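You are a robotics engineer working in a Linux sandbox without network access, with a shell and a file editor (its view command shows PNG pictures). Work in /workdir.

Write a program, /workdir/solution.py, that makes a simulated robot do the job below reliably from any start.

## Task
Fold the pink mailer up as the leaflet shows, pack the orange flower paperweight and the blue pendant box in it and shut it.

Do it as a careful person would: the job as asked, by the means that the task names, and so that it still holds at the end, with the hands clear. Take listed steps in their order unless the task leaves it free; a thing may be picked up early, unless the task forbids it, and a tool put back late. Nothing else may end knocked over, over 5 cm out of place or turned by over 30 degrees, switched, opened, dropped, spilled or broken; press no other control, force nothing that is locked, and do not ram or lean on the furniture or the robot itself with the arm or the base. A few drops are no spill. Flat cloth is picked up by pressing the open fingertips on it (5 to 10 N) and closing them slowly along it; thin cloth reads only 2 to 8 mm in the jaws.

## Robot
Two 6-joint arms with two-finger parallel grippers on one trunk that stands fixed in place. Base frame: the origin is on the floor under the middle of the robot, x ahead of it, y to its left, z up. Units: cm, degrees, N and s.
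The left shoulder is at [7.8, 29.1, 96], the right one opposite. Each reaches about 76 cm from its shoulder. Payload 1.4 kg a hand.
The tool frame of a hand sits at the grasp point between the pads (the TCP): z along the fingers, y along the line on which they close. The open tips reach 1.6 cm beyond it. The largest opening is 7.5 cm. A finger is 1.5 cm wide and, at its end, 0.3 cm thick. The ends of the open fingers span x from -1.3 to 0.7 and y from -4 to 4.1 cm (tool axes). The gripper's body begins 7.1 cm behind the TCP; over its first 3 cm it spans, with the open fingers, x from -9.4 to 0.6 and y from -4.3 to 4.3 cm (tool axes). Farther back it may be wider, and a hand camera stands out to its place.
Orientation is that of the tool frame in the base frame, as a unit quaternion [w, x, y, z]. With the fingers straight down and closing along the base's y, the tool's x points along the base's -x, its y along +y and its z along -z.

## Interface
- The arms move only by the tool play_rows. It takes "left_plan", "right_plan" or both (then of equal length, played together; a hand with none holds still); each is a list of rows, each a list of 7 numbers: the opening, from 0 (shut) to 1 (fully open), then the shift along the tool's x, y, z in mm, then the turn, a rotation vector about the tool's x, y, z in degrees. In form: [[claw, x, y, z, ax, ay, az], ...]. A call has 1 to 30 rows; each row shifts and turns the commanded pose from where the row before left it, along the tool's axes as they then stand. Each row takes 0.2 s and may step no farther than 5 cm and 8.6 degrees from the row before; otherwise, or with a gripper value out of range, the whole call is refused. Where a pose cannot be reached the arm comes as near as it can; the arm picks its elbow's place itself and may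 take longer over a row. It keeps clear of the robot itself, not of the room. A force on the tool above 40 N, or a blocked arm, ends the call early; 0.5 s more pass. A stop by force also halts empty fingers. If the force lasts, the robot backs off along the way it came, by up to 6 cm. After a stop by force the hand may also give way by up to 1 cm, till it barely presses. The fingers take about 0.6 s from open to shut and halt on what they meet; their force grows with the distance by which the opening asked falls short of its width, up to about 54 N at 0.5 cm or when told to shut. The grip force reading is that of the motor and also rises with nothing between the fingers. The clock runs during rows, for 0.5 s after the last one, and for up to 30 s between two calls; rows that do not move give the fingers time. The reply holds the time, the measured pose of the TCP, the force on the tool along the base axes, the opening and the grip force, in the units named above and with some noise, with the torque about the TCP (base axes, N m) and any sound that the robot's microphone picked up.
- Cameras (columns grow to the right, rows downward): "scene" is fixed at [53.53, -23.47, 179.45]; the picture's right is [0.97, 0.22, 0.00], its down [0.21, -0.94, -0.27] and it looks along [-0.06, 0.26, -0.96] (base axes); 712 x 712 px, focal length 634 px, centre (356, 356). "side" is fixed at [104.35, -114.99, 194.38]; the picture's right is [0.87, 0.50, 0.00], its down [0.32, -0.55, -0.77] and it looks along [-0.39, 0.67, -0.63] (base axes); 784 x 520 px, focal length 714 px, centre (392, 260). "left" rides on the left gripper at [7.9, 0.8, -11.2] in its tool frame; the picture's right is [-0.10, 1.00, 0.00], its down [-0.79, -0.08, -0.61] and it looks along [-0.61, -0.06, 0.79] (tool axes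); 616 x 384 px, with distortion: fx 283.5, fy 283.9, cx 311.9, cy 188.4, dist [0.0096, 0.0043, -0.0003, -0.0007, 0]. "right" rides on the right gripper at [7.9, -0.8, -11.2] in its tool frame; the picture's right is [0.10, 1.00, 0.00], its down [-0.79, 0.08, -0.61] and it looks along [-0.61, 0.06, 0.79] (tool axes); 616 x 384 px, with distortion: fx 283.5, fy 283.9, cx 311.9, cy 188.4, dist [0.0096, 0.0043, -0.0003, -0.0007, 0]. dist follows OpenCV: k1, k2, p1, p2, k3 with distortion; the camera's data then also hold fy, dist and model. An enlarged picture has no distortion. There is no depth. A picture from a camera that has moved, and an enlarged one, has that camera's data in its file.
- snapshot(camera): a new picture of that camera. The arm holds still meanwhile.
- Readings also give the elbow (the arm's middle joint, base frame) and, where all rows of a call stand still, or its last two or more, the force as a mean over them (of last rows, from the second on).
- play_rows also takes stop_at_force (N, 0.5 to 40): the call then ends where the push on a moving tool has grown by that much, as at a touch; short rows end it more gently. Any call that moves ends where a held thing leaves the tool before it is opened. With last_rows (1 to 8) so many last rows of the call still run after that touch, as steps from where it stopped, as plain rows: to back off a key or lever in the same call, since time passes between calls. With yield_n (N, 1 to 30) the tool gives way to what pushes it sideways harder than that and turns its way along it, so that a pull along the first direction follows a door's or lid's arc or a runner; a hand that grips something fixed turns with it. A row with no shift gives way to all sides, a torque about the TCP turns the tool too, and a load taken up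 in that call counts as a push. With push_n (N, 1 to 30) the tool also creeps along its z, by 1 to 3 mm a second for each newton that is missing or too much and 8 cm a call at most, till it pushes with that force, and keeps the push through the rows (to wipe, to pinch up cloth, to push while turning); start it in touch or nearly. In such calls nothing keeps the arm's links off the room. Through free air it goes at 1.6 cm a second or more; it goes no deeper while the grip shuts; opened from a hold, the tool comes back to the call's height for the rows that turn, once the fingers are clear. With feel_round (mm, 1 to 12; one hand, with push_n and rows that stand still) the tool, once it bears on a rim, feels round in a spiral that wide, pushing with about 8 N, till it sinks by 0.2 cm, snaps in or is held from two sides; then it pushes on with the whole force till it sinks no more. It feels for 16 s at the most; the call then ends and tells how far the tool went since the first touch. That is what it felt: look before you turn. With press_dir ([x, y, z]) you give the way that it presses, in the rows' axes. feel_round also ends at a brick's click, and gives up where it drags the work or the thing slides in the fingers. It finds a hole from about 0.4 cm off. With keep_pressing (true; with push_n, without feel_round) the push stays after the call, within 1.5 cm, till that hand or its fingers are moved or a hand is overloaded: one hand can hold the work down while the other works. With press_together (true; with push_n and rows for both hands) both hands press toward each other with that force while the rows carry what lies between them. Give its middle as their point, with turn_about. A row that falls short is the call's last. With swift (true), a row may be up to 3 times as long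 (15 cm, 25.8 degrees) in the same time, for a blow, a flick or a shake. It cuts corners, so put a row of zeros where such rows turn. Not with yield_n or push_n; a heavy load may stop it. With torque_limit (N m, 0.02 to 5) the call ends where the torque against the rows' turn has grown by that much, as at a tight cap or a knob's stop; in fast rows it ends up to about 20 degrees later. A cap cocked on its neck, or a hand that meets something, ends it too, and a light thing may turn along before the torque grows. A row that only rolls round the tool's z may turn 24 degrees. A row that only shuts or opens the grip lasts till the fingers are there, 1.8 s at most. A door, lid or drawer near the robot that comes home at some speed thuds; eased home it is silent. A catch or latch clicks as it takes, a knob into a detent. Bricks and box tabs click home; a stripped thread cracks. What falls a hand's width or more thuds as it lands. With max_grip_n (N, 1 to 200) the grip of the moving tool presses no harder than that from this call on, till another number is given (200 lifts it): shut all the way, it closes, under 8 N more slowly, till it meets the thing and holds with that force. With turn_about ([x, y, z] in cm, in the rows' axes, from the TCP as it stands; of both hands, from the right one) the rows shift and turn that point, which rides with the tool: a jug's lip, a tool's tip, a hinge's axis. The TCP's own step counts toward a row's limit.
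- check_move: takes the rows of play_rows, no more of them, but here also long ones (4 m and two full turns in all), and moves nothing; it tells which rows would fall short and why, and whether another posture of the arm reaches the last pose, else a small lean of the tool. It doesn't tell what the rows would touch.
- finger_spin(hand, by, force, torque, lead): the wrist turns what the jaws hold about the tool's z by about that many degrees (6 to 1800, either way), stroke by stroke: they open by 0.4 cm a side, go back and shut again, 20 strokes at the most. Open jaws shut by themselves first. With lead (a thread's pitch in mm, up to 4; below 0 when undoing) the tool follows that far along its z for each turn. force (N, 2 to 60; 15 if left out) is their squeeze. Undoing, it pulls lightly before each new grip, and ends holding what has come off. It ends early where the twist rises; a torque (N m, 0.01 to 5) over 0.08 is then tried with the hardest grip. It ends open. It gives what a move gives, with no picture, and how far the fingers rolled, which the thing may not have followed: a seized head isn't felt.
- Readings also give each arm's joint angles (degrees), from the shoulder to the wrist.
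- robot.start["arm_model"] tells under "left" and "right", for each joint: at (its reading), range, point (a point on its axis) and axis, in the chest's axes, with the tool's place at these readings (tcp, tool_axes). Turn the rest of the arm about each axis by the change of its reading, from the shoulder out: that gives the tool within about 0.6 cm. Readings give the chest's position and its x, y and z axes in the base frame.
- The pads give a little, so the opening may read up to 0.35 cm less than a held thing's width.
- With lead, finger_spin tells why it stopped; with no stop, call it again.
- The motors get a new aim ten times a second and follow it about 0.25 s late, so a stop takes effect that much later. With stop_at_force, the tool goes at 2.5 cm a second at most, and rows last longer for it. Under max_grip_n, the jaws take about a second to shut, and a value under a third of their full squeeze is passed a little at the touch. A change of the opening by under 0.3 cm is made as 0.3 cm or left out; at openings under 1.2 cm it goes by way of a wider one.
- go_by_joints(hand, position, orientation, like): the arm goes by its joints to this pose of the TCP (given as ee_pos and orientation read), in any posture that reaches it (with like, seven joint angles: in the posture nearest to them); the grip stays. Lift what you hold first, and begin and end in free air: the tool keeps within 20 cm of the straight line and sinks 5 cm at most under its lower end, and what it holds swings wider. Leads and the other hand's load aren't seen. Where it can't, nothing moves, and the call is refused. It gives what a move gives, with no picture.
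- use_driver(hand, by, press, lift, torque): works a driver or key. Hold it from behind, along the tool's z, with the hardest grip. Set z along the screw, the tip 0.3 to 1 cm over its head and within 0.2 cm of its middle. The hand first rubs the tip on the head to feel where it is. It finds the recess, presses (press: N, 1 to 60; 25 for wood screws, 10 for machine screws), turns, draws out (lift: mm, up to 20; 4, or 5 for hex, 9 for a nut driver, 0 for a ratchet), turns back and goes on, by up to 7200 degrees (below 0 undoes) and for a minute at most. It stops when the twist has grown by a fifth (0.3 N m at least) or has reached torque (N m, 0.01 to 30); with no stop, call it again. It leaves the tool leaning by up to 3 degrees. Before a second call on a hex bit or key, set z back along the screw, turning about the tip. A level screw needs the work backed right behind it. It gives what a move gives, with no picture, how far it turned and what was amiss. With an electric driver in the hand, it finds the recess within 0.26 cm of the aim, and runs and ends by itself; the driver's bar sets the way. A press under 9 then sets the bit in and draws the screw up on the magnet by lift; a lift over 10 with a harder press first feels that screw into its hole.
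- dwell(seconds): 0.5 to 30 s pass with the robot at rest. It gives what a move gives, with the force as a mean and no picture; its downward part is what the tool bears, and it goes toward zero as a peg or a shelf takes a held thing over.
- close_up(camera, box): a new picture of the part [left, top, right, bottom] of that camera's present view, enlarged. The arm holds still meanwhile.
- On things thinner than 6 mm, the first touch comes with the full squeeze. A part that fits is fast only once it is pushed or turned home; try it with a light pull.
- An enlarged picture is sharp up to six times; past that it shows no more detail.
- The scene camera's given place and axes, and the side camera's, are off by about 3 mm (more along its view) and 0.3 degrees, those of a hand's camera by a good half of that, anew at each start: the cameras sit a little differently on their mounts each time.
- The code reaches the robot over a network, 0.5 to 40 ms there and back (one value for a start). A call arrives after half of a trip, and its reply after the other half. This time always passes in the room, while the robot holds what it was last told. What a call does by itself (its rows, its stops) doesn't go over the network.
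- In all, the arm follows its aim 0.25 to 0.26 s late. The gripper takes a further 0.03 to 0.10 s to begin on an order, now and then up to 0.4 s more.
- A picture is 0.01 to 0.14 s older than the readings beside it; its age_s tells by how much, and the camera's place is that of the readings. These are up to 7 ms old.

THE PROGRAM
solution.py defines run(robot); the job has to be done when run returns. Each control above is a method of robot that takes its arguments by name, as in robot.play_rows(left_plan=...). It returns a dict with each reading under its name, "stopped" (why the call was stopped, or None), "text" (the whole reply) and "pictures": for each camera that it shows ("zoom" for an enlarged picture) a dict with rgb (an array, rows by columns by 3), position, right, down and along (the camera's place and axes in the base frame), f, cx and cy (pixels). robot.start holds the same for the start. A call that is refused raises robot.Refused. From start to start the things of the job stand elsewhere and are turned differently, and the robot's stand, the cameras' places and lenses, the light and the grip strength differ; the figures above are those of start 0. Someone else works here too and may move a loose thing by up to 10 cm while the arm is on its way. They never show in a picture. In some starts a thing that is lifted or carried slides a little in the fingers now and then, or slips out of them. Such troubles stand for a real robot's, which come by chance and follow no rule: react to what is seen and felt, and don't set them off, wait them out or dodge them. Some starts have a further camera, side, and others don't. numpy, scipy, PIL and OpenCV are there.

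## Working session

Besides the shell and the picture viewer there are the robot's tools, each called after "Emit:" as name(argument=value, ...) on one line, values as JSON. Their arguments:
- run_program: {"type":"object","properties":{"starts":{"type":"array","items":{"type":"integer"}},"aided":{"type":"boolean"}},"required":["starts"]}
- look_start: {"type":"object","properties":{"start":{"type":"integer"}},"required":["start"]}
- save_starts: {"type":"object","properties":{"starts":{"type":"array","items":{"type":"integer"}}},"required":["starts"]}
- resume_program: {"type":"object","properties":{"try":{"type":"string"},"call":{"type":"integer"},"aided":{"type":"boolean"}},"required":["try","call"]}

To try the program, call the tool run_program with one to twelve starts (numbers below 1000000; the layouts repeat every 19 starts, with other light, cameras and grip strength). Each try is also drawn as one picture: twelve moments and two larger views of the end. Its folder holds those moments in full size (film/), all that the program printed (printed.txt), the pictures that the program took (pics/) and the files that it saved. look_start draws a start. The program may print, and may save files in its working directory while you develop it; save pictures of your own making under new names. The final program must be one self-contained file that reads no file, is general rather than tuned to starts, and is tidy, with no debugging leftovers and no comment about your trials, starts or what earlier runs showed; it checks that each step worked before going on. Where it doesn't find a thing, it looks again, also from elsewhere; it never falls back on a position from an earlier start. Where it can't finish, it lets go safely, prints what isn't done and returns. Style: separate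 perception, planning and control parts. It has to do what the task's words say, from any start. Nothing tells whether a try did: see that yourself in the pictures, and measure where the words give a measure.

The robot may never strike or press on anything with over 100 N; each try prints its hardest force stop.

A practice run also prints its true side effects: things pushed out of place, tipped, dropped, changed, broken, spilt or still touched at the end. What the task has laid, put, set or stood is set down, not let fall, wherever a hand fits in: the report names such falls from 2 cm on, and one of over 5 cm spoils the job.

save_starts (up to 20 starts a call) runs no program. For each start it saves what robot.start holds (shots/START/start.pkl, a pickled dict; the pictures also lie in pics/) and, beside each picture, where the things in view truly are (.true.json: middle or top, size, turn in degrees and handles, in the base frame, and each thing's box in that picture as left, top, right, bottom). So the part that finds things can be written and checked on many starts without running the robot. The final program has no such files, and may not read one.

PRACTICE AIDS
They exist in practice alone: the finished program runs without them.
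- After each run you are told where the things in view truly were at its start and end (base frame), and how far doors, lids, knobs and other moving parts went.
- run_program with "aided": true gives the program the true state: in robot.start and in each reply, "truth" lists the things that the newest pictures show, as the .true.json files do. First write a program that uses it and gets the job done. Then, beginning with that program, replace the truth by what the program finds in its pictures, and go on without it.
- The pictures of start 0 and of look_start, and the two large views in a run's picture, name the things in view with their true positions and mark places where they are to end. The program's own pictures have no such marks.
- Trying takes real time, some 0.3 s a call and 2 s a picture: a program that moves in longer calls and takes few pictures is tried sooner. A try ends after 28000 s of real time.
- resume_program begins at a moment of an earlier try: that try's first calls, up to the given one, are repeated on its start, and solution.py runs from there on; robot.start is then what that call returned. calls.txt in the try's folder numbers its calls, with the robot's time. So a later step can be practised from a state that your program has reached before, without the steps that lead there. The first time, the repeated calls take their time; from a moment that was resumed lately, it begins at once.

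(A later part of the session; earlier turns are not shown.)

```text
truly, at the start (base frame, cm): pink mailer middle [38.4, 5.9, 74.1], turned -64.0 degrees; orange flower paperweight middle [62.3, -12.0, 76.2], turned -70.0 degrees; pink mailer inside top [38.8, 6.1, 74.3], turned -64.0 degrees; blue pendant box middle [72.1, -8.4, 76.1], turned -65.0 degrees; pink mailer right front ear middle [36.2, -7.1, 74.1], turned to -0.0 degrees (shut 90.0, open 0.0); pink mailer left outer wall middle [33.4, 16.3, 74.1], turned to -0.0 degrees (shut 90.0, open 0.0); pink mailer left front ear middle [26.8, 12.2, 74.1], turned to -0.0 degrees (shut 90.0, open 0.0); pink mailer left wall top middle [32.1, 18.9, 74.1], turned to -0.0 degrees (shut 90.0, open 0.0); pink mailer front wall middle [31.4, 2.5, 74.1], turned to 0.0 degrees (shut 90.0, open 0.0); pink mailer right wall top middle [44.8, -7.1, 74.1], turned to -0.0 degrees (shut 90.0, open 0.0); pink mailer right outer wall middle [43.5, -4.4, 74.1], turned to -0.0 degrees (shut 90.0, open 0.0); pink mailer right inner wall middle [46.0, -9.7, 74.1], turned to -0.0 degrees (shut 90.0, open 0.0); pink mailer left inner wall middle [30.8, 21.6, 74.1], turned to -0.0 degrees (shut 90.0, open 0.0); pink mailer left back ear middle [40.6, 18.9, 74.1], turned to 0.0 degrees (shut 90.0, open 0.0); pink mailer back wall middle [45.5, 9.3, 74.1], turned to -0.0 degrees (shut 90.0, open 0.0); pink mailer right back ear middle [50.0, -0.4, 74.1], turned to 0.0 degrees (shut 90.0, open 0.0)
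truly, at the end (base frame, cm): pink mailer middle [43.5, 6.8, 74.1], turned -82.0 degrees; orange flower paperweight middle [44.4, 3.4, 75.4], turned -69.0 degrees; pink mailer inside top [43.9, 6.8, 74.3], turned -82.0 degrees; blue pendant box middle [43.1, 9.8, 75.3], turned -81.0 degrees; pink mailer left wall top middle [42.3, 15.2, 79.5], turned to 82.6 degrees (shut 90.0, open 0.0); pink mailer left front ear middle [39.4, 14.8, 76.7], turned to 89.4 degrees (shut 90.0, open 0.0); pink mailer left outer wall middle [42.2, 15.5, 76.8], turned to 89.5 degrees (shut 90.0, open 0.0); pink mailer left lid wing middle [42.4, 14.4, 77.3], turned to 90.5 degrees (shut 90.0, open 0.0); pink mailer left inner wall middle [42.3, 14.8, 77.0], turned to 96.6 degrees (shut 90.0, open 0.0); pink mailer left back ear middle [45.1, 15.6, 76.6], turned to 89.5 degrees (shut 90.0, open 0.0); pink mailer lid middle [43.5, 6.8, 79.3], turned to 91.1 degrees (shut 90.0, open 0.0); pink mailer front wall middle [38.4, 6.0, 76.8], turned to 89.3 degrees (shut 90.0, open 0.0); pink mailer tuck flap middle [38.7, 6.1, 76.8], turned to 88.4 degrees (shut 90.0, open 0.0); mailer leaflet middle [63.1, 40.2, 87.3], turned -39.0 degrees; pink mailer back wall middle [48.5, 7.5, 76.8], turned to 91.2 degrees (shut 90.0, open 0.0); pink mailer right wall top middle [44.7, -1.7, 79.5], turned to 81.2 degrees (shut 90.0, open 0.0)
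truly, parts that move: pink mailer right front ear turns from 90 (shut) to 0 (open) degrees: -0 at the start, -70.4 to 159.4 on the way, 89.4 at the end; pink mailer left outer wall turns from 90 (shut) to 0 (open) degrees: -0 at the start, -0.2 to 90.6 on the way, 89.5 at the end; pink mailer left front ear turns from 90 (shut) to 0 (open) degrees: -0 at the start, -70.4 to 151.1 on the way, 89.4 at the end; pink mailer left wall top turns from 90 (shut) to 0 (open) degrees: -0 at the start, -0.1 to 94.2 on the way, 82.6 at the end; pink mailer front wall turns from 90 (shut) to 0 (open) degrees: 0 at the start, 0 to 158.4 on the way, 89.3 at the end; pink mailer right wall top turns from 90 (shut) to 0 (open) degrees: -0 at the start, -0 to 95.6 on the way, 81.2 at the end; pink mailer right outer wall turns from 90 (shut) to 0 (open) degrees: -0 at the start, -0.1 to 90.7 on the way, 89.5 at the end; pink mailer right inner wall turns from 90 (shut) to 0 (open) degrees: -0 at the start, -0.2 to 109.9 on the way, 97.9 at the end
The mailer is folded, packed and shut.

start 173: the program ran to its end; ended at 1711 s after 878 calls; force stops 0; side effects: none; picture: runs/111_start173/film.png
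truly, at the start (base frame, cm): pink mailer middle [32.1, 16.1, 74.1], turned -15.0 degrees; orange flower paperweight middle [55.0, -10.1, 76.2], turned -26.0 degrees; pink mailer inside top [32.2, 16.5, 74.3], turned -15.0 degrees; blue pendant box middle [59.6, -0.7, 76.1], turned -21.0 degrees; pink mailer back wall middle [34.1, 23.7, 74.1], turned to -0.0 degrees (shut 90.0, open 0.0); pink mailer right back ear middle [44.4, 20.8, 74.1], turned to 0.0 degrees (shut 90.0, open 0.0); pink mailer right outer wall middle [43.2, 13.2, 74.1], turned to -0.0 degrees (shut 90.0, open 0.0); pink mailer front wall middle [30.1, 8.6, 74.1], turned to 0.0 degrees (shut 90.0, open 0.0); pink mailer lid middle [36.1, 31.0, 74.1], turned to -0.0 degrees (shut 90.0, open 0.0); pink mailer left back ear middle [23.7, 26.3, 74.1], turned to 0.0 degrees (shut 90.0, open 0.0); pink mailer left outer wall middle [21.0, 19.0, 74.1], turned to -0.0 degrees (shut 90.0, open 0.0); pink mailer right wall top middle [46.1, 12.4, 74.1], turned to -0.0 degrees (shut 90.0, open 0.0); pink mailer right lid wing middle [45.4, 28.7, 74.1], turned to 0.0 degrees (shut 90.0, open 0.0); pink mailer right front ear middle [40.5, 6.0, 74.1], turned to -0.0 degrees (shut 90.0, open 0.0); pink mailer left lid wing middle [26.8, 33.6, 74.1], turned to 0.0 degrees (shut 90.0, open 0.0); pink mailer left wall top middle [18.1, 19.8, 74.1], turned to -0.0 degrees (shut 90.0, open 0.0)
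truly, at the end (base frame, cm): pink mailer middle [42.1, 4.9, 74.1], turned -75.0 degrees; orange flower paperweight middle [45.6, 2.5, 75.4], turned 23.0 degrees; pink mailer inside top [42.5, 5.0, 74.3], turned -75.0 degrees; blue pendant box middle [42.4, 8.6, 75.3], turned -75.0 degrees; pink mailer left wall top middle [39.9, 13.2, 79.5], turned to 81.1 degrees (shut 90.0, open 0.0); pink mailer left outer wall middle [39.8, 13.5, 76.8], turned to 89.5 degrees (shut 90.0, open 0.0); pink mailer left front ear middle [37.1, 12.4, 76.7], turned to 89.4 degrees (shut 90.0, open 0.0); pink mailer left inner wall middle [40.0, 12.8, 77.0], turned to 98.0 degrees (shut 90.0, open 0.0); pink mailer left lid wing middle [40.2, 12.3, 77.3], turned to 91.9 degrees (shut 90.0, open 0.0); pink mailer left back ear middle [42.7, 13.9, 76.6], turned to 89.5 degrees (shut 90.0, open 0.0); pink mailer lid middle [42.1, 5.0, 79.2], turned to 91.3 degrees (shut 90.0, open 0.0); pink mailer front wall middle [37.1, 3.6, 76.8], turned to 89.3 degrees (shut 90.0, open 0.0); pink mailer tuck flap middle [37.4, 3.7, 76.7], turned to 88.2 degrees (shut 90.0, open 0.0); mailer leaflet middle [64.2, 37.7, 87.3], turned -50.0 degrees; pink mailer back wall middle [47.0, 6.2, 76.8], turned to 91.1 degrees (shut 90.0, open 0.0); pink mailer right wall top middle [44.2, -3.3, 79.5], turned to 81.2 degrees (shut 90.0, open 0.0)
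truly, parts that move: pink mailer back wall turns from 90 (shut) to 0 (open) degrees: -0 at the start, -0.1 to 91.5 on the way, 91.1 at the end; pink mailer right back ear turns from 90 (shut) to 0 (open) degrees: 0 at the start, 0 to 146.8 on the way, 89.4 at the end; pink mailer right outer wall turns from 90 (shut) to 0 (open) degrees: -0 at the start, -0.1 to 90.6 on the way, 89.5 at the end; pink mailer front wall turns from 90 (shut) to 0 (open) degrees: 0 at the start, 0 to 160.1 on the way, 89.3 at the end; pink mailer lid turns from 90 (shut) to 0 (open) degrees: -0 at the start, -5.9 to 91.5 on the way, 91.3 at the end; pink mailer left back ear turns from 90 (shut) to 0 (open) degrees: 0 at the start, -0.3 to 154.2 on the way, 89.5 at the end; pink mailer left outer wall turns from 90 (shut) to 0 (open) degrees: -0 at the start, -0.1 to 90.6 on the way, 89.5 at the end; pink mailer right wall top turns from 90 (shut) to 0 (open) degrees: -0 at the start, -0 to 98.3 on the way, 81.2 at the end
Trying to roll in the right side: an arm fell short
The mailer is folded, packed and shut.

start 174: the program ran to its end; ended at 1394 s after 721 calls; force stops 0; side effects: none; picture: runs/111_start174/film.png
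truly, at the start (base frame, cm): pink mailer middle [41.2, 17.9, 74.1], turned -63.0 degrees; orange flower paperweight middle [43.4, -19.4, 76.2], turned -81.0 degrees; pink mailer inside top [41.6, 18.1, 74.3], turned -63.0 degrees; blue pendant box middle [53.8, -17.8, 76.1], turned -76.0 degrees; pink mailer left front ear middle [29.5, 23.9, 74.1], turned to -0.0 degrees (shut 90.0, open 0.0); pink mailer front wall middle [34.3, 14.3, 74.1], turned to 0.0 degrees (shut 90.0, open 0.0); pink mailer left outer wall middle [35.9, 28.1, 74.1], turned to -0.0 degrees (shut 90.0, open 0.0); pink mailer left wall top middle [34.6, 30.8, 74.1], turned to -0.0 degrees (shut 90.0, open 0.0); pink mailer left inner wall middle [33.2, 33.4, 74.1], turned to -0.0 degrees (shut 90.0, open 0.0); pink mailer left back ear middle [43.1, 30.9, 74.1], turned to 0.0 degrees (shut 90.0, open 0.0); pink mailer back wall middle [48.1, 21.5, 74.1], turned to -0.0 degrees (shut 90.0, open 0.0); pink mailer right front ear middle [39.3, 4.9, 74.1], turned to -0.0 degrees (shut 90.0, open 0.0); pink mailer right outer wall middle [46.5, 7.7, 74.1], turned to -0.0 degrees (shut 90.0, open 0.0); pink mailer right wall top middle [47.8, 5.0, 74.1], turned to -0.0 degrees (shut 90.0, open 0.0); pink mailer right back ear middle [52.9, 11.9, 74.1], turned to 0.0 degrees (shut 90.0, open 0.0); pink mailer left lid wing middle [50.6, 33.6, 74.1], turned to 0.0 degrees (shut 90.0, open 0.0)
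truly, at the end (base frame, cm): pink mailer middle [42.5, 7.6, 74.1], turned -82.0 degrees; orange flower paperweight middle [43.7, 4.4, 75.4], turned -4.0 degrees; blue pendant box middle [42.6, 10.6, 75.3], turned -83.0 degrees; pink mailer left wall top middle [41.4, 16.0, 79.5], turned to 80.4 degrees (shut 90.0, open 0.0); pink mailer left front ear middle [38.5, 15.6, 76.7], turned to 89.4 degrees (shut 90.0, open 0.0); pink mailer left outer wall middle [41.4, 16.4, 76.8], turned to 89.5 degrees (shut 90.0, open 0.0); pink mailer left lid wing middle [41.6, 15.3, 77.3], turned to 88.8 degrees (shut 90.0, open 0.0); pink mailer left inner wall middle [41.5, 15.7, 77.0], turned to 98.7 degrees (shut 90.0, open 0.0); pink mailer left back ear middle [44.2, 16.4, 76.6], turned to 89.5 degrees (shut 90.0, open 0.0); pink mailer lid middle [42.6, 7.6, 79.2], turned to 91.2 degrees (shut 90.0, open 0.0); purple gift board middle [49.3, -18.5, 74.5], turned -81.0 degrees; pink mailer front wall middle [37.4, 6.9, 76.8], turned to 89.3 degrees (shut 90.0, open 0.0); pink mailer tuck flap middle [37.7, 6.9, 76.7], turned to 88.4 degrees (shut 90.0, open 0.0); pink mailer back wall middle [47.6, 8.3, 76.8], turned to 91.2 degrees (shut 90.0, open 0.0); pink mailer right wall top middle [43.6, -0.9, 79.5], turned to 79.5 degrees (shut 90.0, open 0.0); pink mailer right front ear middle [40.7, -1.2, 76.7], turned to 89.4 degrees (shut 90.0, open 0.0)
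truly, parts that move: pink mailer left front ear turns from 90 (shut) to 0 (open) degrees: -0 at the start, -45.6 to 156.6 on the way, 89.4 at the end; pink mailer front wall turns from 90 (shut) to 0 (open) degrees: 0 at the start, 0 to 151.1 on the way, 89.3 at the end; pink mailer left outer wall turns from 90 (shut) to 0 (open) degrees: -0 at the start, -0.1 to 90.6 on the way, 89.5 at the end; pink mailer left wall top turns from 90 (shut) to 0 (open) degrees: -0 at the start, -0 to 91.8 on the way, 80.4 at the end; pink mailer left inner wall turns from 90 (shut) to 0 (open) degrees: -0 at the start, -0 to 110.6 on the way, 98.7 at the end; pink mailer left back ear turns from 90 (shut) to 0 (open) degrees: 0 at the start, 0 to 157.5 on the way, 89.5 at the end; pink mailer back wall turns from 90 (shut) to 0 (open) degrees: -0 at the start, -0 to 91.4 on the way, 91.2 at the end; pink mailer right front ear turns from 90 (shut) to 0 (open) degrees: -0 at the start, -45.6 to 167.2 on the way, 89.4 at the end
The mailer is folded, packed and shut.

start 175: the program ran to its end; ended at 1506 s after 775 calls; force stops 0; side effects: none; picture: runs/111_start175/film.png
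truly, at the start (base frame, cm): pink mailer middle [33.0, 10.8, 74.1], turned -62.0 degrees; orange flower paperweight middle [59.1, -12.7, 76.2], turned 30.0 degrees; pink mailer inside top [33.3, 11.0, 74.3], turned -62.0 degrees; blue pendant box middle [53.8, -3.6, 76.1], turned 35.0 degrees; pink mailer left back ear middle [34.8, 23.8, 74.1], turned to 0.0 degrees (shut 90.0, open 0.0); pink mailer left outer wall middle [27.7, 21.0, 74.1], turned to -0.0 degrees (shut 90.0, open 0.0); pink mailer left wall top middle [26.3, 23.6, 74.1], turned to -0.0 degrees (shut 90.0, open 0.0); pink mailer back wall middle [39.9, 14.4, 74.1], turned to -0.0 degrees (shut 90.0, open 0.0); pink mailer left lid wing middle [42.3, 26.5, 74.1], turned to 0.0 degrees (shut 90.0, open 0.0); pink mailer left inner wall middle [25.0, 26.2, 74.1], turned to -0.0 degrees (shut 90.0, open 0.0); pink mailer left front ear middle [21.2, 16.8, 74.1], turned to -0.0 degrees (shut 90.0, open 0.0); pink mailer lid middle [46.7, 17.9, 74.1], turned to -0.0 degrees (shut 90.0, open 0.0); pink mailer front wall middle [26.1, 7.2, 74.1], turned to 0.0 degrees (shut 90.0, open 0.0); pink mailer right back ear middle [44.7, 4.8, 74.1], turned to 0.0 degrees (shut 90.0, open 0.0); pink mailer tuck flap middle [53.1, 21.3, 74.1], turned to -0.0 degrees (shut 90.0, open 0.0); pink mailer right outer wall middle [38.3, 0.6, 74.1], turned to -0.0 degrees (shut 90.0, open 0.0)
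truly, at the end (base frame, cm): pink mailer middle [38.3, 11.9, 74.1], turned -78.0 degrees; orange flower paperweight middle [39.6, 8.7, 75.4], turned 31.0 degrees; pink mailer inside top [38.7, 12.0, 74.3], turned -78.0 degrees; blue pendant box middle [37.4, 15.2, 75.3], turned 104.0 degrees; pink mailer left wall top middle [36.5, 20.2, 79.5], turned to 81.7 degrees (shut 90.0, open 0.0); pink mailer left front ear middle [33.6, 19.6, 76.7], turned to 89.4 degrees (shut 90.0, open 0.0); pink mailer left outer wall middle [36.4, 20.6, 76.8], turned to 89.5 degrees (shut 90.0, open 0.0); pink mailer left lid wing middle [36.7, 19.5, 77.4], turned to 90.1 degrees (shut 90.0, open 0.0); pink mailer left inner wall middle [36.6, 19.9, 77.0], turned to 97.4 degrees (shut 90.0, open 0.0); pink mailer left back ear middle [39.3, 20.9, 76.6], turned to 89.5 degrees (shut 90.0, open 0.0); pink mailer lid middle [38.4, 11.9, 79.3], turned to 90.6 degrees (shut 90.0, open 0.0); pink mailer tuck flap middle [33.6, 10.9, 76.8], turned to 88.9 degrees (shut 90.0, open 0.0); pink mailer front wall middle [33.3, 10.8, 76.8], turned to 89.3 degrees (shut 90.0, open 0.0); pink mailer back wall middle [43.3, 13.0, 76.8], turned to 91.1 degrees (shut 90.0, open 0.0); pink mailer right wall top middle [40.2, 3.6, 79.5], turned to 81.4 degrees (shut 90.0, open 0.0); pink mailer right lid wing middle [40.0, 4.5, 77.4], turned to 92.0 degrees (shut 90.0, open 0.0)
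truly, parts that move: pink mailer left back ear turns from 90 (shut) to 0 (open) degrees: 0 at the start, -1.8 to 159.8 on the way, 89.5 at the end; pink mailer left outer wall turns from 90 (shut) to 0 (open) degrees: -0 at the start, -0.5 to 90.5 on the way, 89.5 at the end; pink mailer left wall top turns from 90 (shut) to 0 (open) degrees: -0 at the start, -0.1 to 98.3 on the way, 81.7 at the end; pink mailer back wall turns from 90 (shut) to 0 (open) degrees: -0 at the start, -0 to 91.5 on the way, 91.1 at the end; pink mailer left lid wing turns from 90 (shut) to 0 (open) degrees: 0 at the start, 0 to 151.6 on the way, 90.1 at the end; pink mailer left inner wall turns from 90 (shut) to 0 (open) degrees: -0 at the start, -0 to 109.5 on the way, 97.4 at the end; pink mailer left front ear turns from 90 (shut) to 0 (open) degrees: -0 at the start, -73.3 to 152.6 on the way, 89.4 at the end; pink mailer lid turns from 90 (shut) to 0 (open) degrees: -0 at the start, -9.8 to 91.5 on the way, 90.6 at the end
The mailer is folded, packed and shut.

start 176: the program ran to its end; ended at 1528 s after 791 calls; force stops 0; side effects: none; picture: runs/111_start176/film.png
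truly, at the start (base frame, cm): pink mailer middle [34.5, 20.2, 74.2], turned -128.0 degrees; orange flower paperweight middle [35.7, -9.7, 76.2], turned -130.0 degrees; pink mailer inside top [34.8, 19.9, 74.3], turned -128.0 degrees; blue pendant box middle [43.7, -16.5, 76.1], turned -125.0 degrees; pink mailer front wall middle [28.3, 24.9, 74.2], turned to -0.0 degrees (shut 90.0, open 0.0); pink mailer left front ear middle [35.0, 33.4, 74.2], turned to -0.0 degrees (shut 90.0, open 0.0); pink mailer back wall middle [40.7, 15.4, 74.2], turned to 0.0 degrees (shut 90.0, open 0.0); pink mailer left outer wall middle [41.5, 29.3, 74.2], turned to 0.0 degrees (shut 90.0, open 0.0); pink mailer right front ear middle [21.9, 16.4, 74.2], turned to -0.0 degrees (shut 90.0, open 0.0); pink mailer right outer wall middle [27.5, 11.1, 74.2], turned to -0.0 degrees (shut 90.0, open 0.0); pink mailer left wall top middle [43.3, 31.7, 74.2], turned to 0.0 degrees (shut 90.0, open 0.0); pink mailer left back ear middle [47.1, 24.0, 74.1], turned to 0.0 degrees (shut 90.0, open 0.0); pink mailer right wall top middle [25.7, 8.7, 74.2], turned to -0.0 degrees (shut 90.0, open 0.0); pink mailer right back ear middle [34.0, 7.0, 74.2], turned to -0.0 degrees (shut 90.0, open 0.0); pink mailer left inner wall middle [45.1, 34.0, 74.2], turned to 0.0 degrees (shut 90.0, open 0.0); pink mailer right inner wall middle [23.9, 6.4, 74.2], turned to -0.0 degrees (shut 90.0, open 0.0)
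truly, at the end (base frame, cm): pink mailer middle [38.7, 11.2, 74.1], turned -81.0 degrees; orange flower paperweight middle [39.6, 8.0, 75.4], turned -31.0 degrees; pink mailer inside top [39.1, 11.3, 74.3], turned -81.0 degrees; blue pendant box middle [37.7, 14.1, 75.3], turned -76.0 degrees; pink mailer left wall top middle [37.4, 19.6, 79.5], turned to 84.0 degrees (shut 90.0, open 0.0); pink mailer left front ear middle [34.5, 19.2, 76.7], turned to 89.4 degrees (shut 90.0, open 0.0); pink mailer left outer wall middle [37.3, 20.0, 76.8], turned to 89.5 degrees (shut 90.0, open 0.0); pink mailer left lid wing middle [37.6, 18.8, 77.3], turned to 91.6 degrees (shut 90.0, open 0.0); pink mailer left inner wall middle [37.4, 19.3, 77.0], turned to 95.2 degrees (shut 90.0, open 0.0); pink mailer left back ear middle [40.2, 20.1, 76.6], turned to 89.4 degrees (shut 90.0, open 0.0); pink mailer lid middle [38.8, 11.2, 79.2], turned to 91.2 degrees (shut 90.0, open 0.0); pink mailer front wall middle [33.6, 10.4, 76.8], turned to 89.3 degrees (shut 90.0, open 0.0); pink mailer tuck flap middle [33.9, 10.5, 76.7], turned to 88.3 degrees (shut 90.0, open 0.0); pink mailer back wall middle [43.7, 12.0, 76.8], turned to 91.1 degrees (shut 90.0, open 0.0); purple gift board middle [40.3, -13.6, 74.5], turned -130.0 degrees; pink mailer right wall top middle [40.0, 2.8, 79.5], turned to 80.3 degrees (shut 90.0, open 0.0)
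truly, parts that move: pink mailer front wall turns from 90 (shut) to 0 (open) degrees: -0 at the start, -0 to 146.9 on the way, 89.3 at the end; pink mailer left front ear turns from 90 (shut) to 0 (open) degrees: -0 at the start, -27.9 to 155.3 on the way, 89.4 at the end; pink mailer back wall turns from 90 (shut) to 0 (open) degrees: 0 at the start, 0 to 91.5 on the way, 91.1 at the end; pink mailer left outer wall turns from 90 (shut) to 0 (open) degrees: 0 at the start, -0.1 to 90.6 on the way, 89.5 at the end; pink mailer right front ear turns from 90 (shut) to 0 (open) degrees: -0 at the start, -27.9 to 156.4 on the way, 89.4 at the end; pink mailer right outer wall turns from 90 (shut) to 0 (open) degrees: -0 at the start, -0.2 to 90.6 on the way, 89.6 at the end; pink mailer left wall top turns from 90 (shut) to 0 (open) degrees: 0 at the start, -0.1 to 92.5 on the way, 84 at the end; pink mailer left back ear turns from 90 (shut) to 0 (open) degrees: 0 at the start, 0 to 153.9 on the way, 89.4 at the end
The mailer is folded, packed and shut.

start 177: the program ran to its end; ended at 1447 s after 763 calls; force stops 0; side effects: none; picture: runs/111_start177/film.png
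truly, at the start (base frame, cm): pink mailer middle [38.7, 16.0, 74.1], turned -102.0 degrees; orange flower paperweight middle [47.7, -12.1, 76.2], turned 88.0 degrees; pink mailer inside top [39.1, 15.9, 74.3], turned -102.0 degrees; blue pendant box middle [37.2, -11.8, 76.1], turned 93.0 degrees; pink mailer front wall middle [31.1, 17.6, 74.1], turned to 0.0 degrees (shut 90.0, open 0.0); pink mailer back wall middle [46.4, 14.3, 74.1], turned to -0.0 degrees (shut 90.0, open 0.0); pink mailer left front ear middle [33.6, 28.1, 74.1], turned to -0.0 degrees (shut 90.0, open 0.0); pink mailer right front ear middle [28.9, 7.2, 74.1], turned to -0.0 degrees (shut 90.0, open 0.0); pink mailer left outer wall middle [41.2, 27.2, 74.1], turned to -0.0 degrees (shut 90.0, open 0.0); pink mailer right outer wall middle [36.2, 4.7, 74.1], turned to -0.0 degrees (shut 90.0, open 0.0); pink mailer left wall top middle [41.8, 30.1, 74.1], turned to -0.0 degrees (shut 90.0, open 0.0); pink mailer right wall top middle [35.6, 1.8, 74.1], turned to -0.0 degrees (shut 90.0, open 0.0); pink mailer left back ear middle [48.5, 24.8, 74.1], turned to 0.0 degrees (shut 90.0, open 0.0); pink mailer right back ear middle [43.9, 3.8, 74.1], turned to 0.0 degrees (shut 90.0, open 0.0); pink mailer left inner wall middle [42.5, 32.9, 74.1], turned to -0.0 degrees (shut 90.0, open 0.0); pink mailer right inner wall middle [35.0, -1.0, 74.1], turned to -0.0 degrees (shut 90.0, open 0.0)
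truly, at the end (base frame, cm): pink mailer middle [39.4, 9.1, 74.1], turned -79.0 degrees; orange flower paperweight middle [41.1, 5.6, 75.4], turned 169.0 degrees; blue pendant box middle [38.8, 12.4, 75.3], turned 99.0 degrees; pink mailer left wall top middle [37.9, 17.4, 79.5], turned to 80.7 degrees (shut 90.0, open 0.0); pink mailer left front ear middle [35.0, 16.9, 76.7], turned to 89.4 degrees (shut 90.0, open 0.0); pink mailer left outer wall middle [37.8, 17.8, 76.8], turned to 89.5 degrees (shut 90.0, open 0.0); pink mailer left lid wing middle [38.1, 16.6, 77.3], turned to 92.2 degrees (shut 90.0, open 0.0); pink mailer left inner wall middle [37.9, 17.1, 77.0], turned to 98.5 degrees (shut 90.0, open 0.0); pink mailer left back ear middle [40.7, 18.0, 76.6], turned to 89.5 degrees (shut 90.0, open 0.0); pink mailer lid middle [39.5, 9.1, 79.3], turned to 91.0 degrees (shut 90.0, open 0.0); pink mailer front wall middle [34.4, 8.1, 76.8], turned to 89.3 degrees (shut 90.0, open 0.0); pink mailer tuck flap middle [34.6, 8.1, 76.8], turned to 88.5 degrees (shut 90.0, open 0.0); purple gift board middle [41.7, -12.0, 74.5], turned 88.0 degrees; pink mailer back wall middle [44.4, 10.0, 76.8], turned to 91.1 degrees (shut 90.0, open 0.0); pink mailer right wall top middle [41.0, 0.7, 79.5], turned to 81.9 degrees (shut 90.0, open 0.0); pink mailer right lid wing middle [40.9, 1.5, 77.3], turned to 91.0 degrees (shut 90.0, open 0.0)
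truly, parts that move: pink mailer front wall turns from 90 (shut) to 0 (open) degrees: 0 at the start, 0 to 158.4 on the way, 89.3 at the end; pink mailer back wall turns from 90 (shut) to 0 (open) degrees: -0 at the start, -0 to 91.5 on the way, 91.1 at the end; pink mailer left front ear turns from 90 (shut) to 0 (open) degrees: -0 at the start, -70.4 to 162.2 on the way, 89.4 at the end; pink mailer right front ear turns from 90 (shut) to 0 (open) degrees: -0 at the start, -70.4 to 148.4 on the way, 89.4 at the end; pink mailer left outer wall turns from 90 (shut) to 0 (open) degrees: -0 at the start, -0.1 to 90.6 on the way, 89.5 at the end; pink mailer right outer wall turns from 90 (shut) to 0 (open) degrees: -0 at the start, -0.1 to 90.5 on the way, 89.5 at the end; pink mailer left wall top turns from 90 (shut) to 0 (open) degrees: -0 at the start, -0 to 91.8 on the way, 80.7 at the end; pink mailer right wall top turns from 90 (shut) to 0 (open) degrees: -0 at the start, -0 to 98.1 on the way, 81.9 at the end
The mailer is folded, packed and shut.

start 178: the program ran to its end; ended at 1635 s after 797 calls; force stops 0; side effects: none; picture: runs/111_start178/film.png
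truly, at the start (base frame, cm): pink mailer middle [48.6, 22.3, 74.2], turned -105.0 degrees; orange flower paperweight middle [45.6, -13.9, 76.2], turned -130.0 degrees; pink mailer inside top [49.0, 22.2, 74.3], turned -105.0 degrees; blue pendant box middle [53.6, -20.7, 76.1], turned -125.0 degrees; pink mailer left front ear middle [44.0, 34.6, 74.1], turned to 0.0 degrees (shut 90.0, open 0.0); pink mailer left inner wall middle [53.1, 39.1, 74.2], turned to 0.0 degrees (shut 90.0, open 0.0); pink mailer left wall top middle [52.3, 36.3, 74.2], turned to 0.0 degrees (shut 90.0, open 0.0); pink mailer left outer wall middle [51.6, 33.4, 74.2], turned to 0.0 degrees (shut 90.0, open 0.0); pink mailer front wall middle [41.1, 24.3, 74.2], turned to 0.0 degrees (shut 90.0, open 0.0); purple gift board middle [50.2, -17.8, 74.5], turned -130.0 degrees; pink mailer left back ear middle [58.8, 30.7, 74.2], turned to 0.0 degrees (shut 90.0, open 0.0)
truly, at the end (base frame, cm): pink mailer middle [38.2, 12.8, 74.1], turned -86.0 degrees; orange flower paperweight middle [41.2, 9.3, 75.4], turned -78.0 degrees; pink mailer inside top [38.6, 12.8, 74.3], turned -86.0 degrees; blue pendant box middle [39.3, 16.1, 75.3], turned -86.0 degrees; pink mailer left wall top middle [37.5, 21.3, 79.5], turned to 87.5 degrees (shut 90.0, open 0.0); pink mailer left front ear middle [34.6, 21.0, 76.7], turned to 89.4 degrees (shut 90.0, open 0.0); pink mailer left outer wall middle [37.5, 21.6, 76.8], turned to 89.5 degrees (shut 90.0, open 0.0); pink mailer left lid wing middle [37.6, 20.5, 77.3], turned to 89.0 degrees (shut 90.0, open 0.0); pink mailer left inner wall middle [37.5, 20.9, 76.9], turned to 91.7 degrees (shut 90.0, open 0.0); pink mailer left back ear middle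 [40.4, 21.5, 76.6], turned to 89.4 degrees (shut 90.0, open 0.0); pink mailer lid middle [38.2, 12.8, 79.2], turned to 91.2 degrees (shut 90.0, open 0.0); pink mailer front wall middle [33.0, 12.4, 76.8], turned to 89.3 degrees (shut 90.0, open 0.0); pink mailer tuck flap middle [33.3, 12.4, 76.7], turned to 88.3 degrees (shut 90.0, open 0.0); pink mailer back wall middle [43.3, 13.2, 76.8], turned to 91.1 degrees (shut 90.0, open 0.0); pink mailer right wall top middle [38.8, 4.3, 79.5], turned to 80.4 degrees (shut 90.0, open 0.0); purple gift board middle [50.2, -17.8, 74.5], turned -130.0 degrees
truly, parts that move: pink mailer left front ear turns from 90 (shut) to 0 (open) degrees: 0 at the start, -73.2 to 150.7 on the way, 89.4 at the end; pink mailer left inner wall turns from 90 (shut) to 0 (open) degrees: 0 at the start, -0.1 to 103.5 on the way, 91.7 at the end; pink mailer left wall top turns from 90 (shut) to 0 (open) degrees: 0 at the start, -0.2 to 93.8 on the way, 87.5 at the end; pink mailer left outer wall turns from 90 (shut) to 0 (open) degrees: 0 at the start, -0.2 to 90.6 on the way, 89.5 at the end; pink mailer front wall turns from 90 (shut) to 0 (open) degrees: 0 at the start, 0 to 159.3 on the way, 89.3 at the end; pink mailer left back ear turns from 90 (shut) to 0 (open) degrees: 0 at the start, 0 to 150.8 on the way, 89.4 at the end; pink mailer right front ear turns from 90 (shut) to 0 (open) degrees: -0 at the start, -73.2 to 154 on the way, 89.4 at the end; pink mailer right outer wall turns from 90 (shut) to 0 (open) degrees: -0 at the start, -0.1 to 90.6 on the way, 89.6 at the end
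The mailer is folded, packed and shut.
```

```bash
cd /workdir && cp solution.py /workdir/final_111.py.txt; cat runs/111_start167/printed.txt; ls runs/111_start167; ls runs/111_start167/pics | wc -l; tail -n 5 runs/111_start167/calls.txt
```

```text
Trying to roll in the right side: the mailer isn't where it was
Trying to roll in the right side: the arms can't get at it
Trying to roll in the right side: the arms can't get at it
Trying to roll in the right side: the arms can't get at it
Trying to roll in the right side: the arms can't get at it
Trying to roll in the right side: the arms can't get at it
Stopped: failed to roll in the right side. Not done: roll in the sides; pack the paperweight and the pendant box; fold in the lid's wings; tuck the lid in.
calls.txt
film
film.png
pics
printed.txt
solution.py
480
933 1921.7 s snapshot
934 1951.7 s close_up
935 1951.9 s close_up
936 1952.0 s close_up
937 1956.2 s snapshot
```

View /workdir/runs/111_start167/film.png

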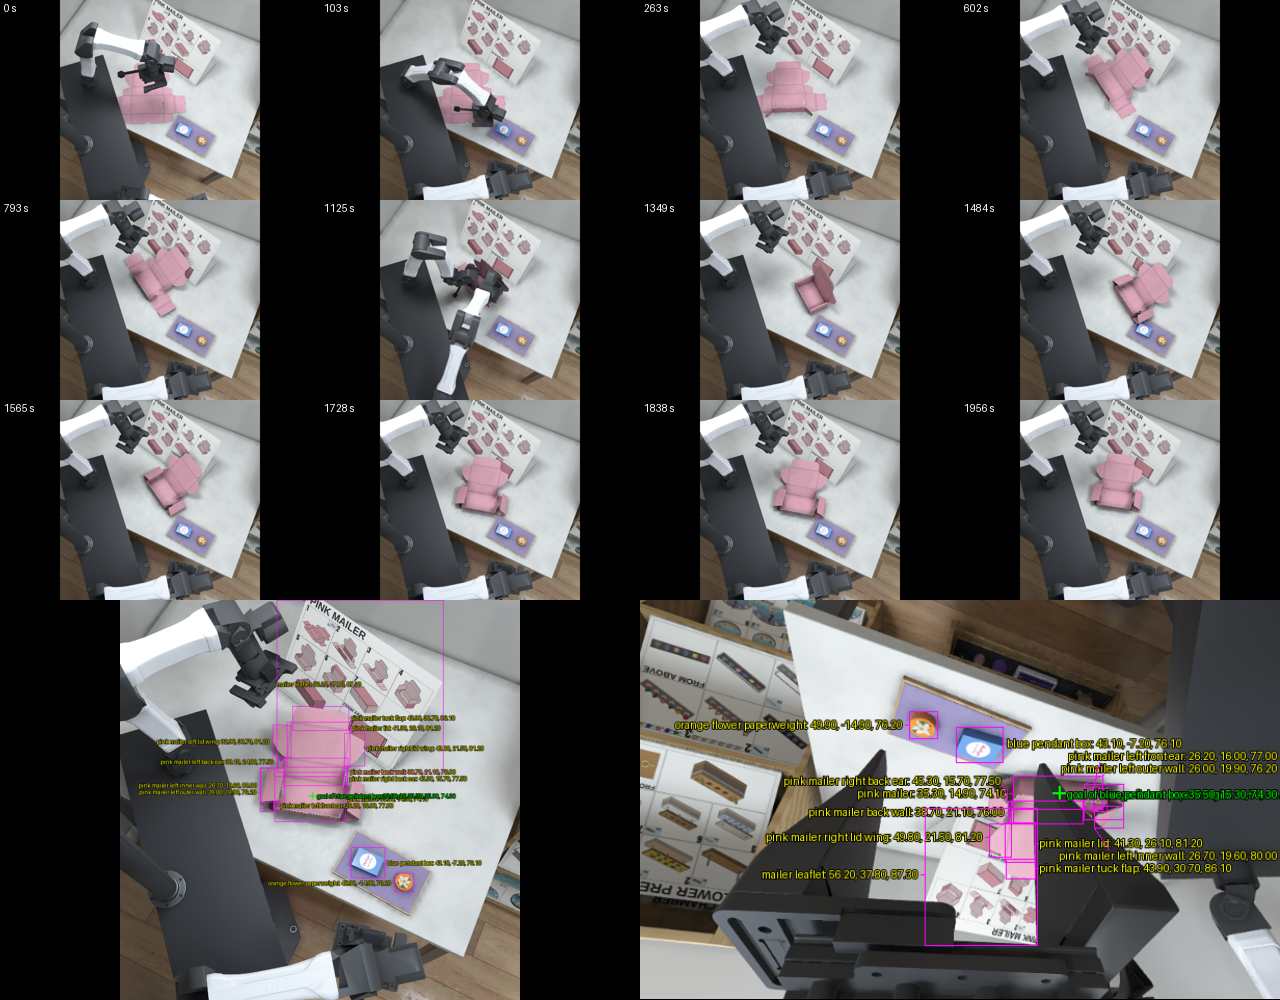

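View /workdir/runs/111_start173/film.png

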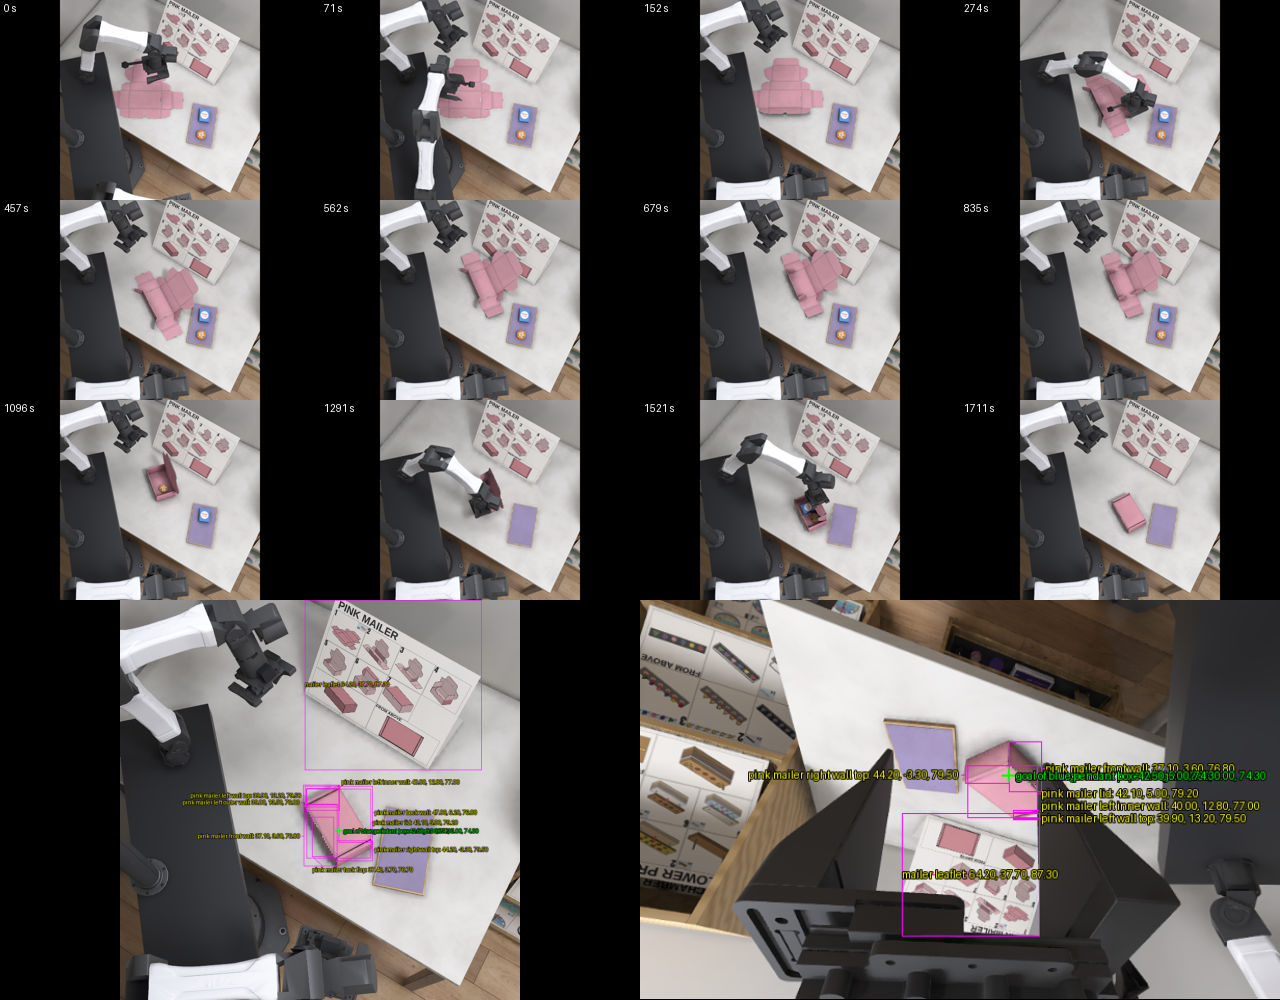

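```bash
cd /workdir && ls runs/111_start167/pics | grep png | tr '\n' ' ' | cut -c1-5000; echo; awk '$2>1000' runs/111_start167/calls.txt | awk '{if($4!=p){printf "%s@%s:%s ", $1,$2,$4}; p=$4}' | cut -c1-4000
```

```text
000_left.png 000_right.png 000_scene.png 000_side.png 006_scene.png 007_zoom.png 008_zoom.png 012_left.png 016_left.png 019_left.png 023_left.png 027_left.png 031_left.png 035_left.png 040_right.png 043_right.png 047_right.png 050_right.png 054_right.png 057_right.png 061_right.png 064_zoom.png 068_zoom.png 069_zoom.png 070_zoom.png 071_scene.png 073_zoom.png 086_zoom.png 087_zoom.png 088_zoom.png 089_scene.png 091_zoom.png 103_zoom.png 104_zoom.png 105_zoom.png 106_scene.png 108_zoom.png 134_zoom.png 135_zoom.png 136_zoom.png 137_scene.png 139_zoom.png 170_zoom.png 171_zoom.png 172_zoom.png 174_scene.png 177_zoom.png 184_zoom.png 185_zoom.png 186_zoom.png 187_scene.png 189_zoom.png 198_zoom.png 199_zoom.png 200_zoom.png 201_scene.png 203_zoom.png 212_zoom.png 213_zoom.png 214_zoom.png 215_scene.png 218_zoom.png 223_zoom.png 224_zoom.png 225_zoom.png 226_scene.png 228_zoom.png 241_zoom.png 242_zoom.png 243_zoom.png 244_scene.png 246_zoom.png 257_zoom.png 258_zoom.png 259_zoom.png 260_scene.png 262_zoom.png 292_zoom.png 293_zoom.png 294_zoom.png 295_scene.png 297_zoom.png 305_zoom.png 306_zoom.png 307_zoom.png 308_scene.png 310_zoom.png 318_zoom.png 319_zoom.png 320_zoom.png 321_scene.png 323_zoom.png 334_zoom.png 335_zoom.png 336_zoom.png 337_scene.png 339_zoom.png 347_zoom.png 348_zoom.png 349_zoom.png 350_scene.png 352_zoom.png 382_zoom.png 383_zoom.png 384_zoom.png 385_scene.png 387_zoom.png 416_zoom.png 417_zoom.png 418_zoom.png 419_scene.png 421_zoom.png 446_zoom.png 447_zoom.png 448_zoom.png 449_scene.png 451_zoom.png 460_zoom.png 461_zoom.png 462_zoom.png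 463_scene.png 465_zoom.png 492_zoom.png 493_zoom.png 494_zoom.png 495_scene.png 497_zoom.png 506_zoom.png 507_zoom.png 508_zoom.png 509_scene.png 511_zoom.png 515_zoom.png 522_zoom.png 540_zoom.png 595_zoom.png 596_zoom.png 597_zoom.png 598_scene.png 600_zoom.png 606_zoom.png 661_zoom.png 662_scene.png 663_zoom.png 664_zoom.png 665_zoom.png 666_zoom.png 667_scene.png 669_zoom.png 677_zoom.png 678_zoom.png 679_zoom.png 680_scene.png 682_zoom.png 688_zoom.png 696_zoom.png 712_zoom.png 764_zoom.png 765_zoom.png 766_zoom.png 767_scene.png 769_zoom.png 775_zoom.png 819_zoom.png 820_scene.png 821_zoom.png 822_zoom.png 823_zoom.png 824_zoom.png 825_scene.png 827_zoom.png 832_zoom.png 833_scene.png 834_zoom.png 835_zoom.png 836_zoom.png 837_zoom.png 838_scene.png 846_zoom.png 847_scene.png 848_zoom.png 849_zoom.png 850_zoom.png 851_scene.png 860_zoom.png 861_zoom.png 862_zoom.png 863_scene.png 873_zoom.png 874_zoom.png 875_zoom.png 876_scene.png 886_zoom.png 887_zoom.png 888_zoom.png 889_scene.png 890_zoom.png 891_zoom.png 892_zoom.png 893_scene.png 902_zoom.png 903_zoom.png 904_zoom.png 905_scene.png 914_zoom.png 915_zoom.png 916_zoom.png 917_scene.png 926_zoom.png 927_zoom.png 928_zoom.png 929_scene.png 930_zoom.png 931_zoom.png 932_zoom.png 933_scene.png 943_zoom.png 944_zoom.png 945_zoom.png 946_scene.png 956_zoom.png 957_zoom.png 958_zoom.png 959_scene.png 960_zoom.png 961_zoom.png 962_zoom.png 963_scene.png 973_zoom.png 974_zoom.png 975_zoom.png 976_scene.png 977_zoom.png 978_zoom.png 979_zoom.png 980_scene.png 981_zoom.png 982_zoom.png 983_zoom.png 984_scene.png 

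523@1001.6:play_rows 552@1062.5:close_up 555@1067.0:snapshot 556@1071.6:play_rows 557@1071.6:close_up 558@1072.5:play_rows 563@1081.3:close_up 564@1085.3:play_rows 617@1169.6:close_up 618@1169.8:snapshot 619@1170.4:close_up 623@1179.5:snapshot 624@1188.8:play_rows 625@1188.8:close_up 626@1190.3:play_rows 633@1201.9:close_up 636@1203.9:snapshot 637@1208.7:play_rows 638@1208.7:close_up 639@1209.5:play_rows 644@1216.0:close_up 645@1220.2:play_rows 652@1226.5:close_up 653@1228.1:play_rows 666@1252.6:dwell 667@1256.0:play_rows 668@1256.0:close_up 669@1259.4:play_rows 718@1340.1:close_up 721@1349.2:snapshot 722@1354.0:play_rows 723@1354.0:close_up 724@1354.9:play_rows 729@1361.4:close_up 730@1365.4:play_rows 769@1433.0:go_by_joints 770@1437.2:play_rows 771@1437.9:go_by_joints 772@1437.9:close_up 773@1438.2:snapshot 774@1438.7:close_up 778@1454.1:snapshot 779@1477.5:play_rows 780@1477.5:close_up 781@1479.2:play_rows 785@1483.6:close_up 786@1483.8:snapshot 787@1484.3:close_up 791@1503.2:snapshot 792@1519.4:play_rows 799@1531.1:close_up 800@1531.3:snapshot 801@1531.6:close_up 804@1534.2:snapshot 805@1551.8:play_rows 813@1564.4:close_up 816@1565.3:snapshot 817@1571.4:play_rows 826@1584.7:close_up 829@1585.6:snapshot 830@1591.5:play_rows 839@1605.4:close_up 842@1608.0:snapshot 843@1609.0:close_up 846@1613.5:snapshot 847@1645.9:play_rows 855@1658.3:close_up 858@1659.1:snapshot 859@1665.1:play_rows 867@1678.2:close_up 870@1679.0:snapshot 871@1713.3:play_rows 879@1726.8:close_up 882@1727.7:snapshot 883@1728.7:close_up 886@1733.1:snapshot 887@1767.0:play_rows 896@1781.8:close_up 899@1783.8:snapshot 900@1816.9:play_rows 909@1831.4:close_up 912@1832.2:snapshot 913@1833.2:close_up 916@1837.5:snapshot 917@1871.2:play_rows 926@1886.3:close_up 929@1887.2:snapshot 930@1917.2:close_up 933@1921.7:snapshot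 934@1951.7:close_up 937@1956.2:snapshot 
```

```bash
cd /workdir && ./py <<'EOF'
from PIL import Image, ImageDraw
ns=[506,595,661,664,677,764,765,766,769,775,819,821,827,832,835,848,860,873,886,902]
W=320
im=Image.new('RGB',(W*5,W*4))
for i,n in enumerate(ns):
    p=Image.open(f'/workdir/runs/111_start167/pics/{n:03d}_zoom.png').convert('RGB'); p.thumbnail((W,W))
    ImageDraw.Draw(p).text((4,4),str(n),fill=(255,255,0))
    im.paste(p,((i%5)*W,(i//5)*W))
im.save('/workdir/pics/m167.png')
EOF
```

```text
(no output)
```

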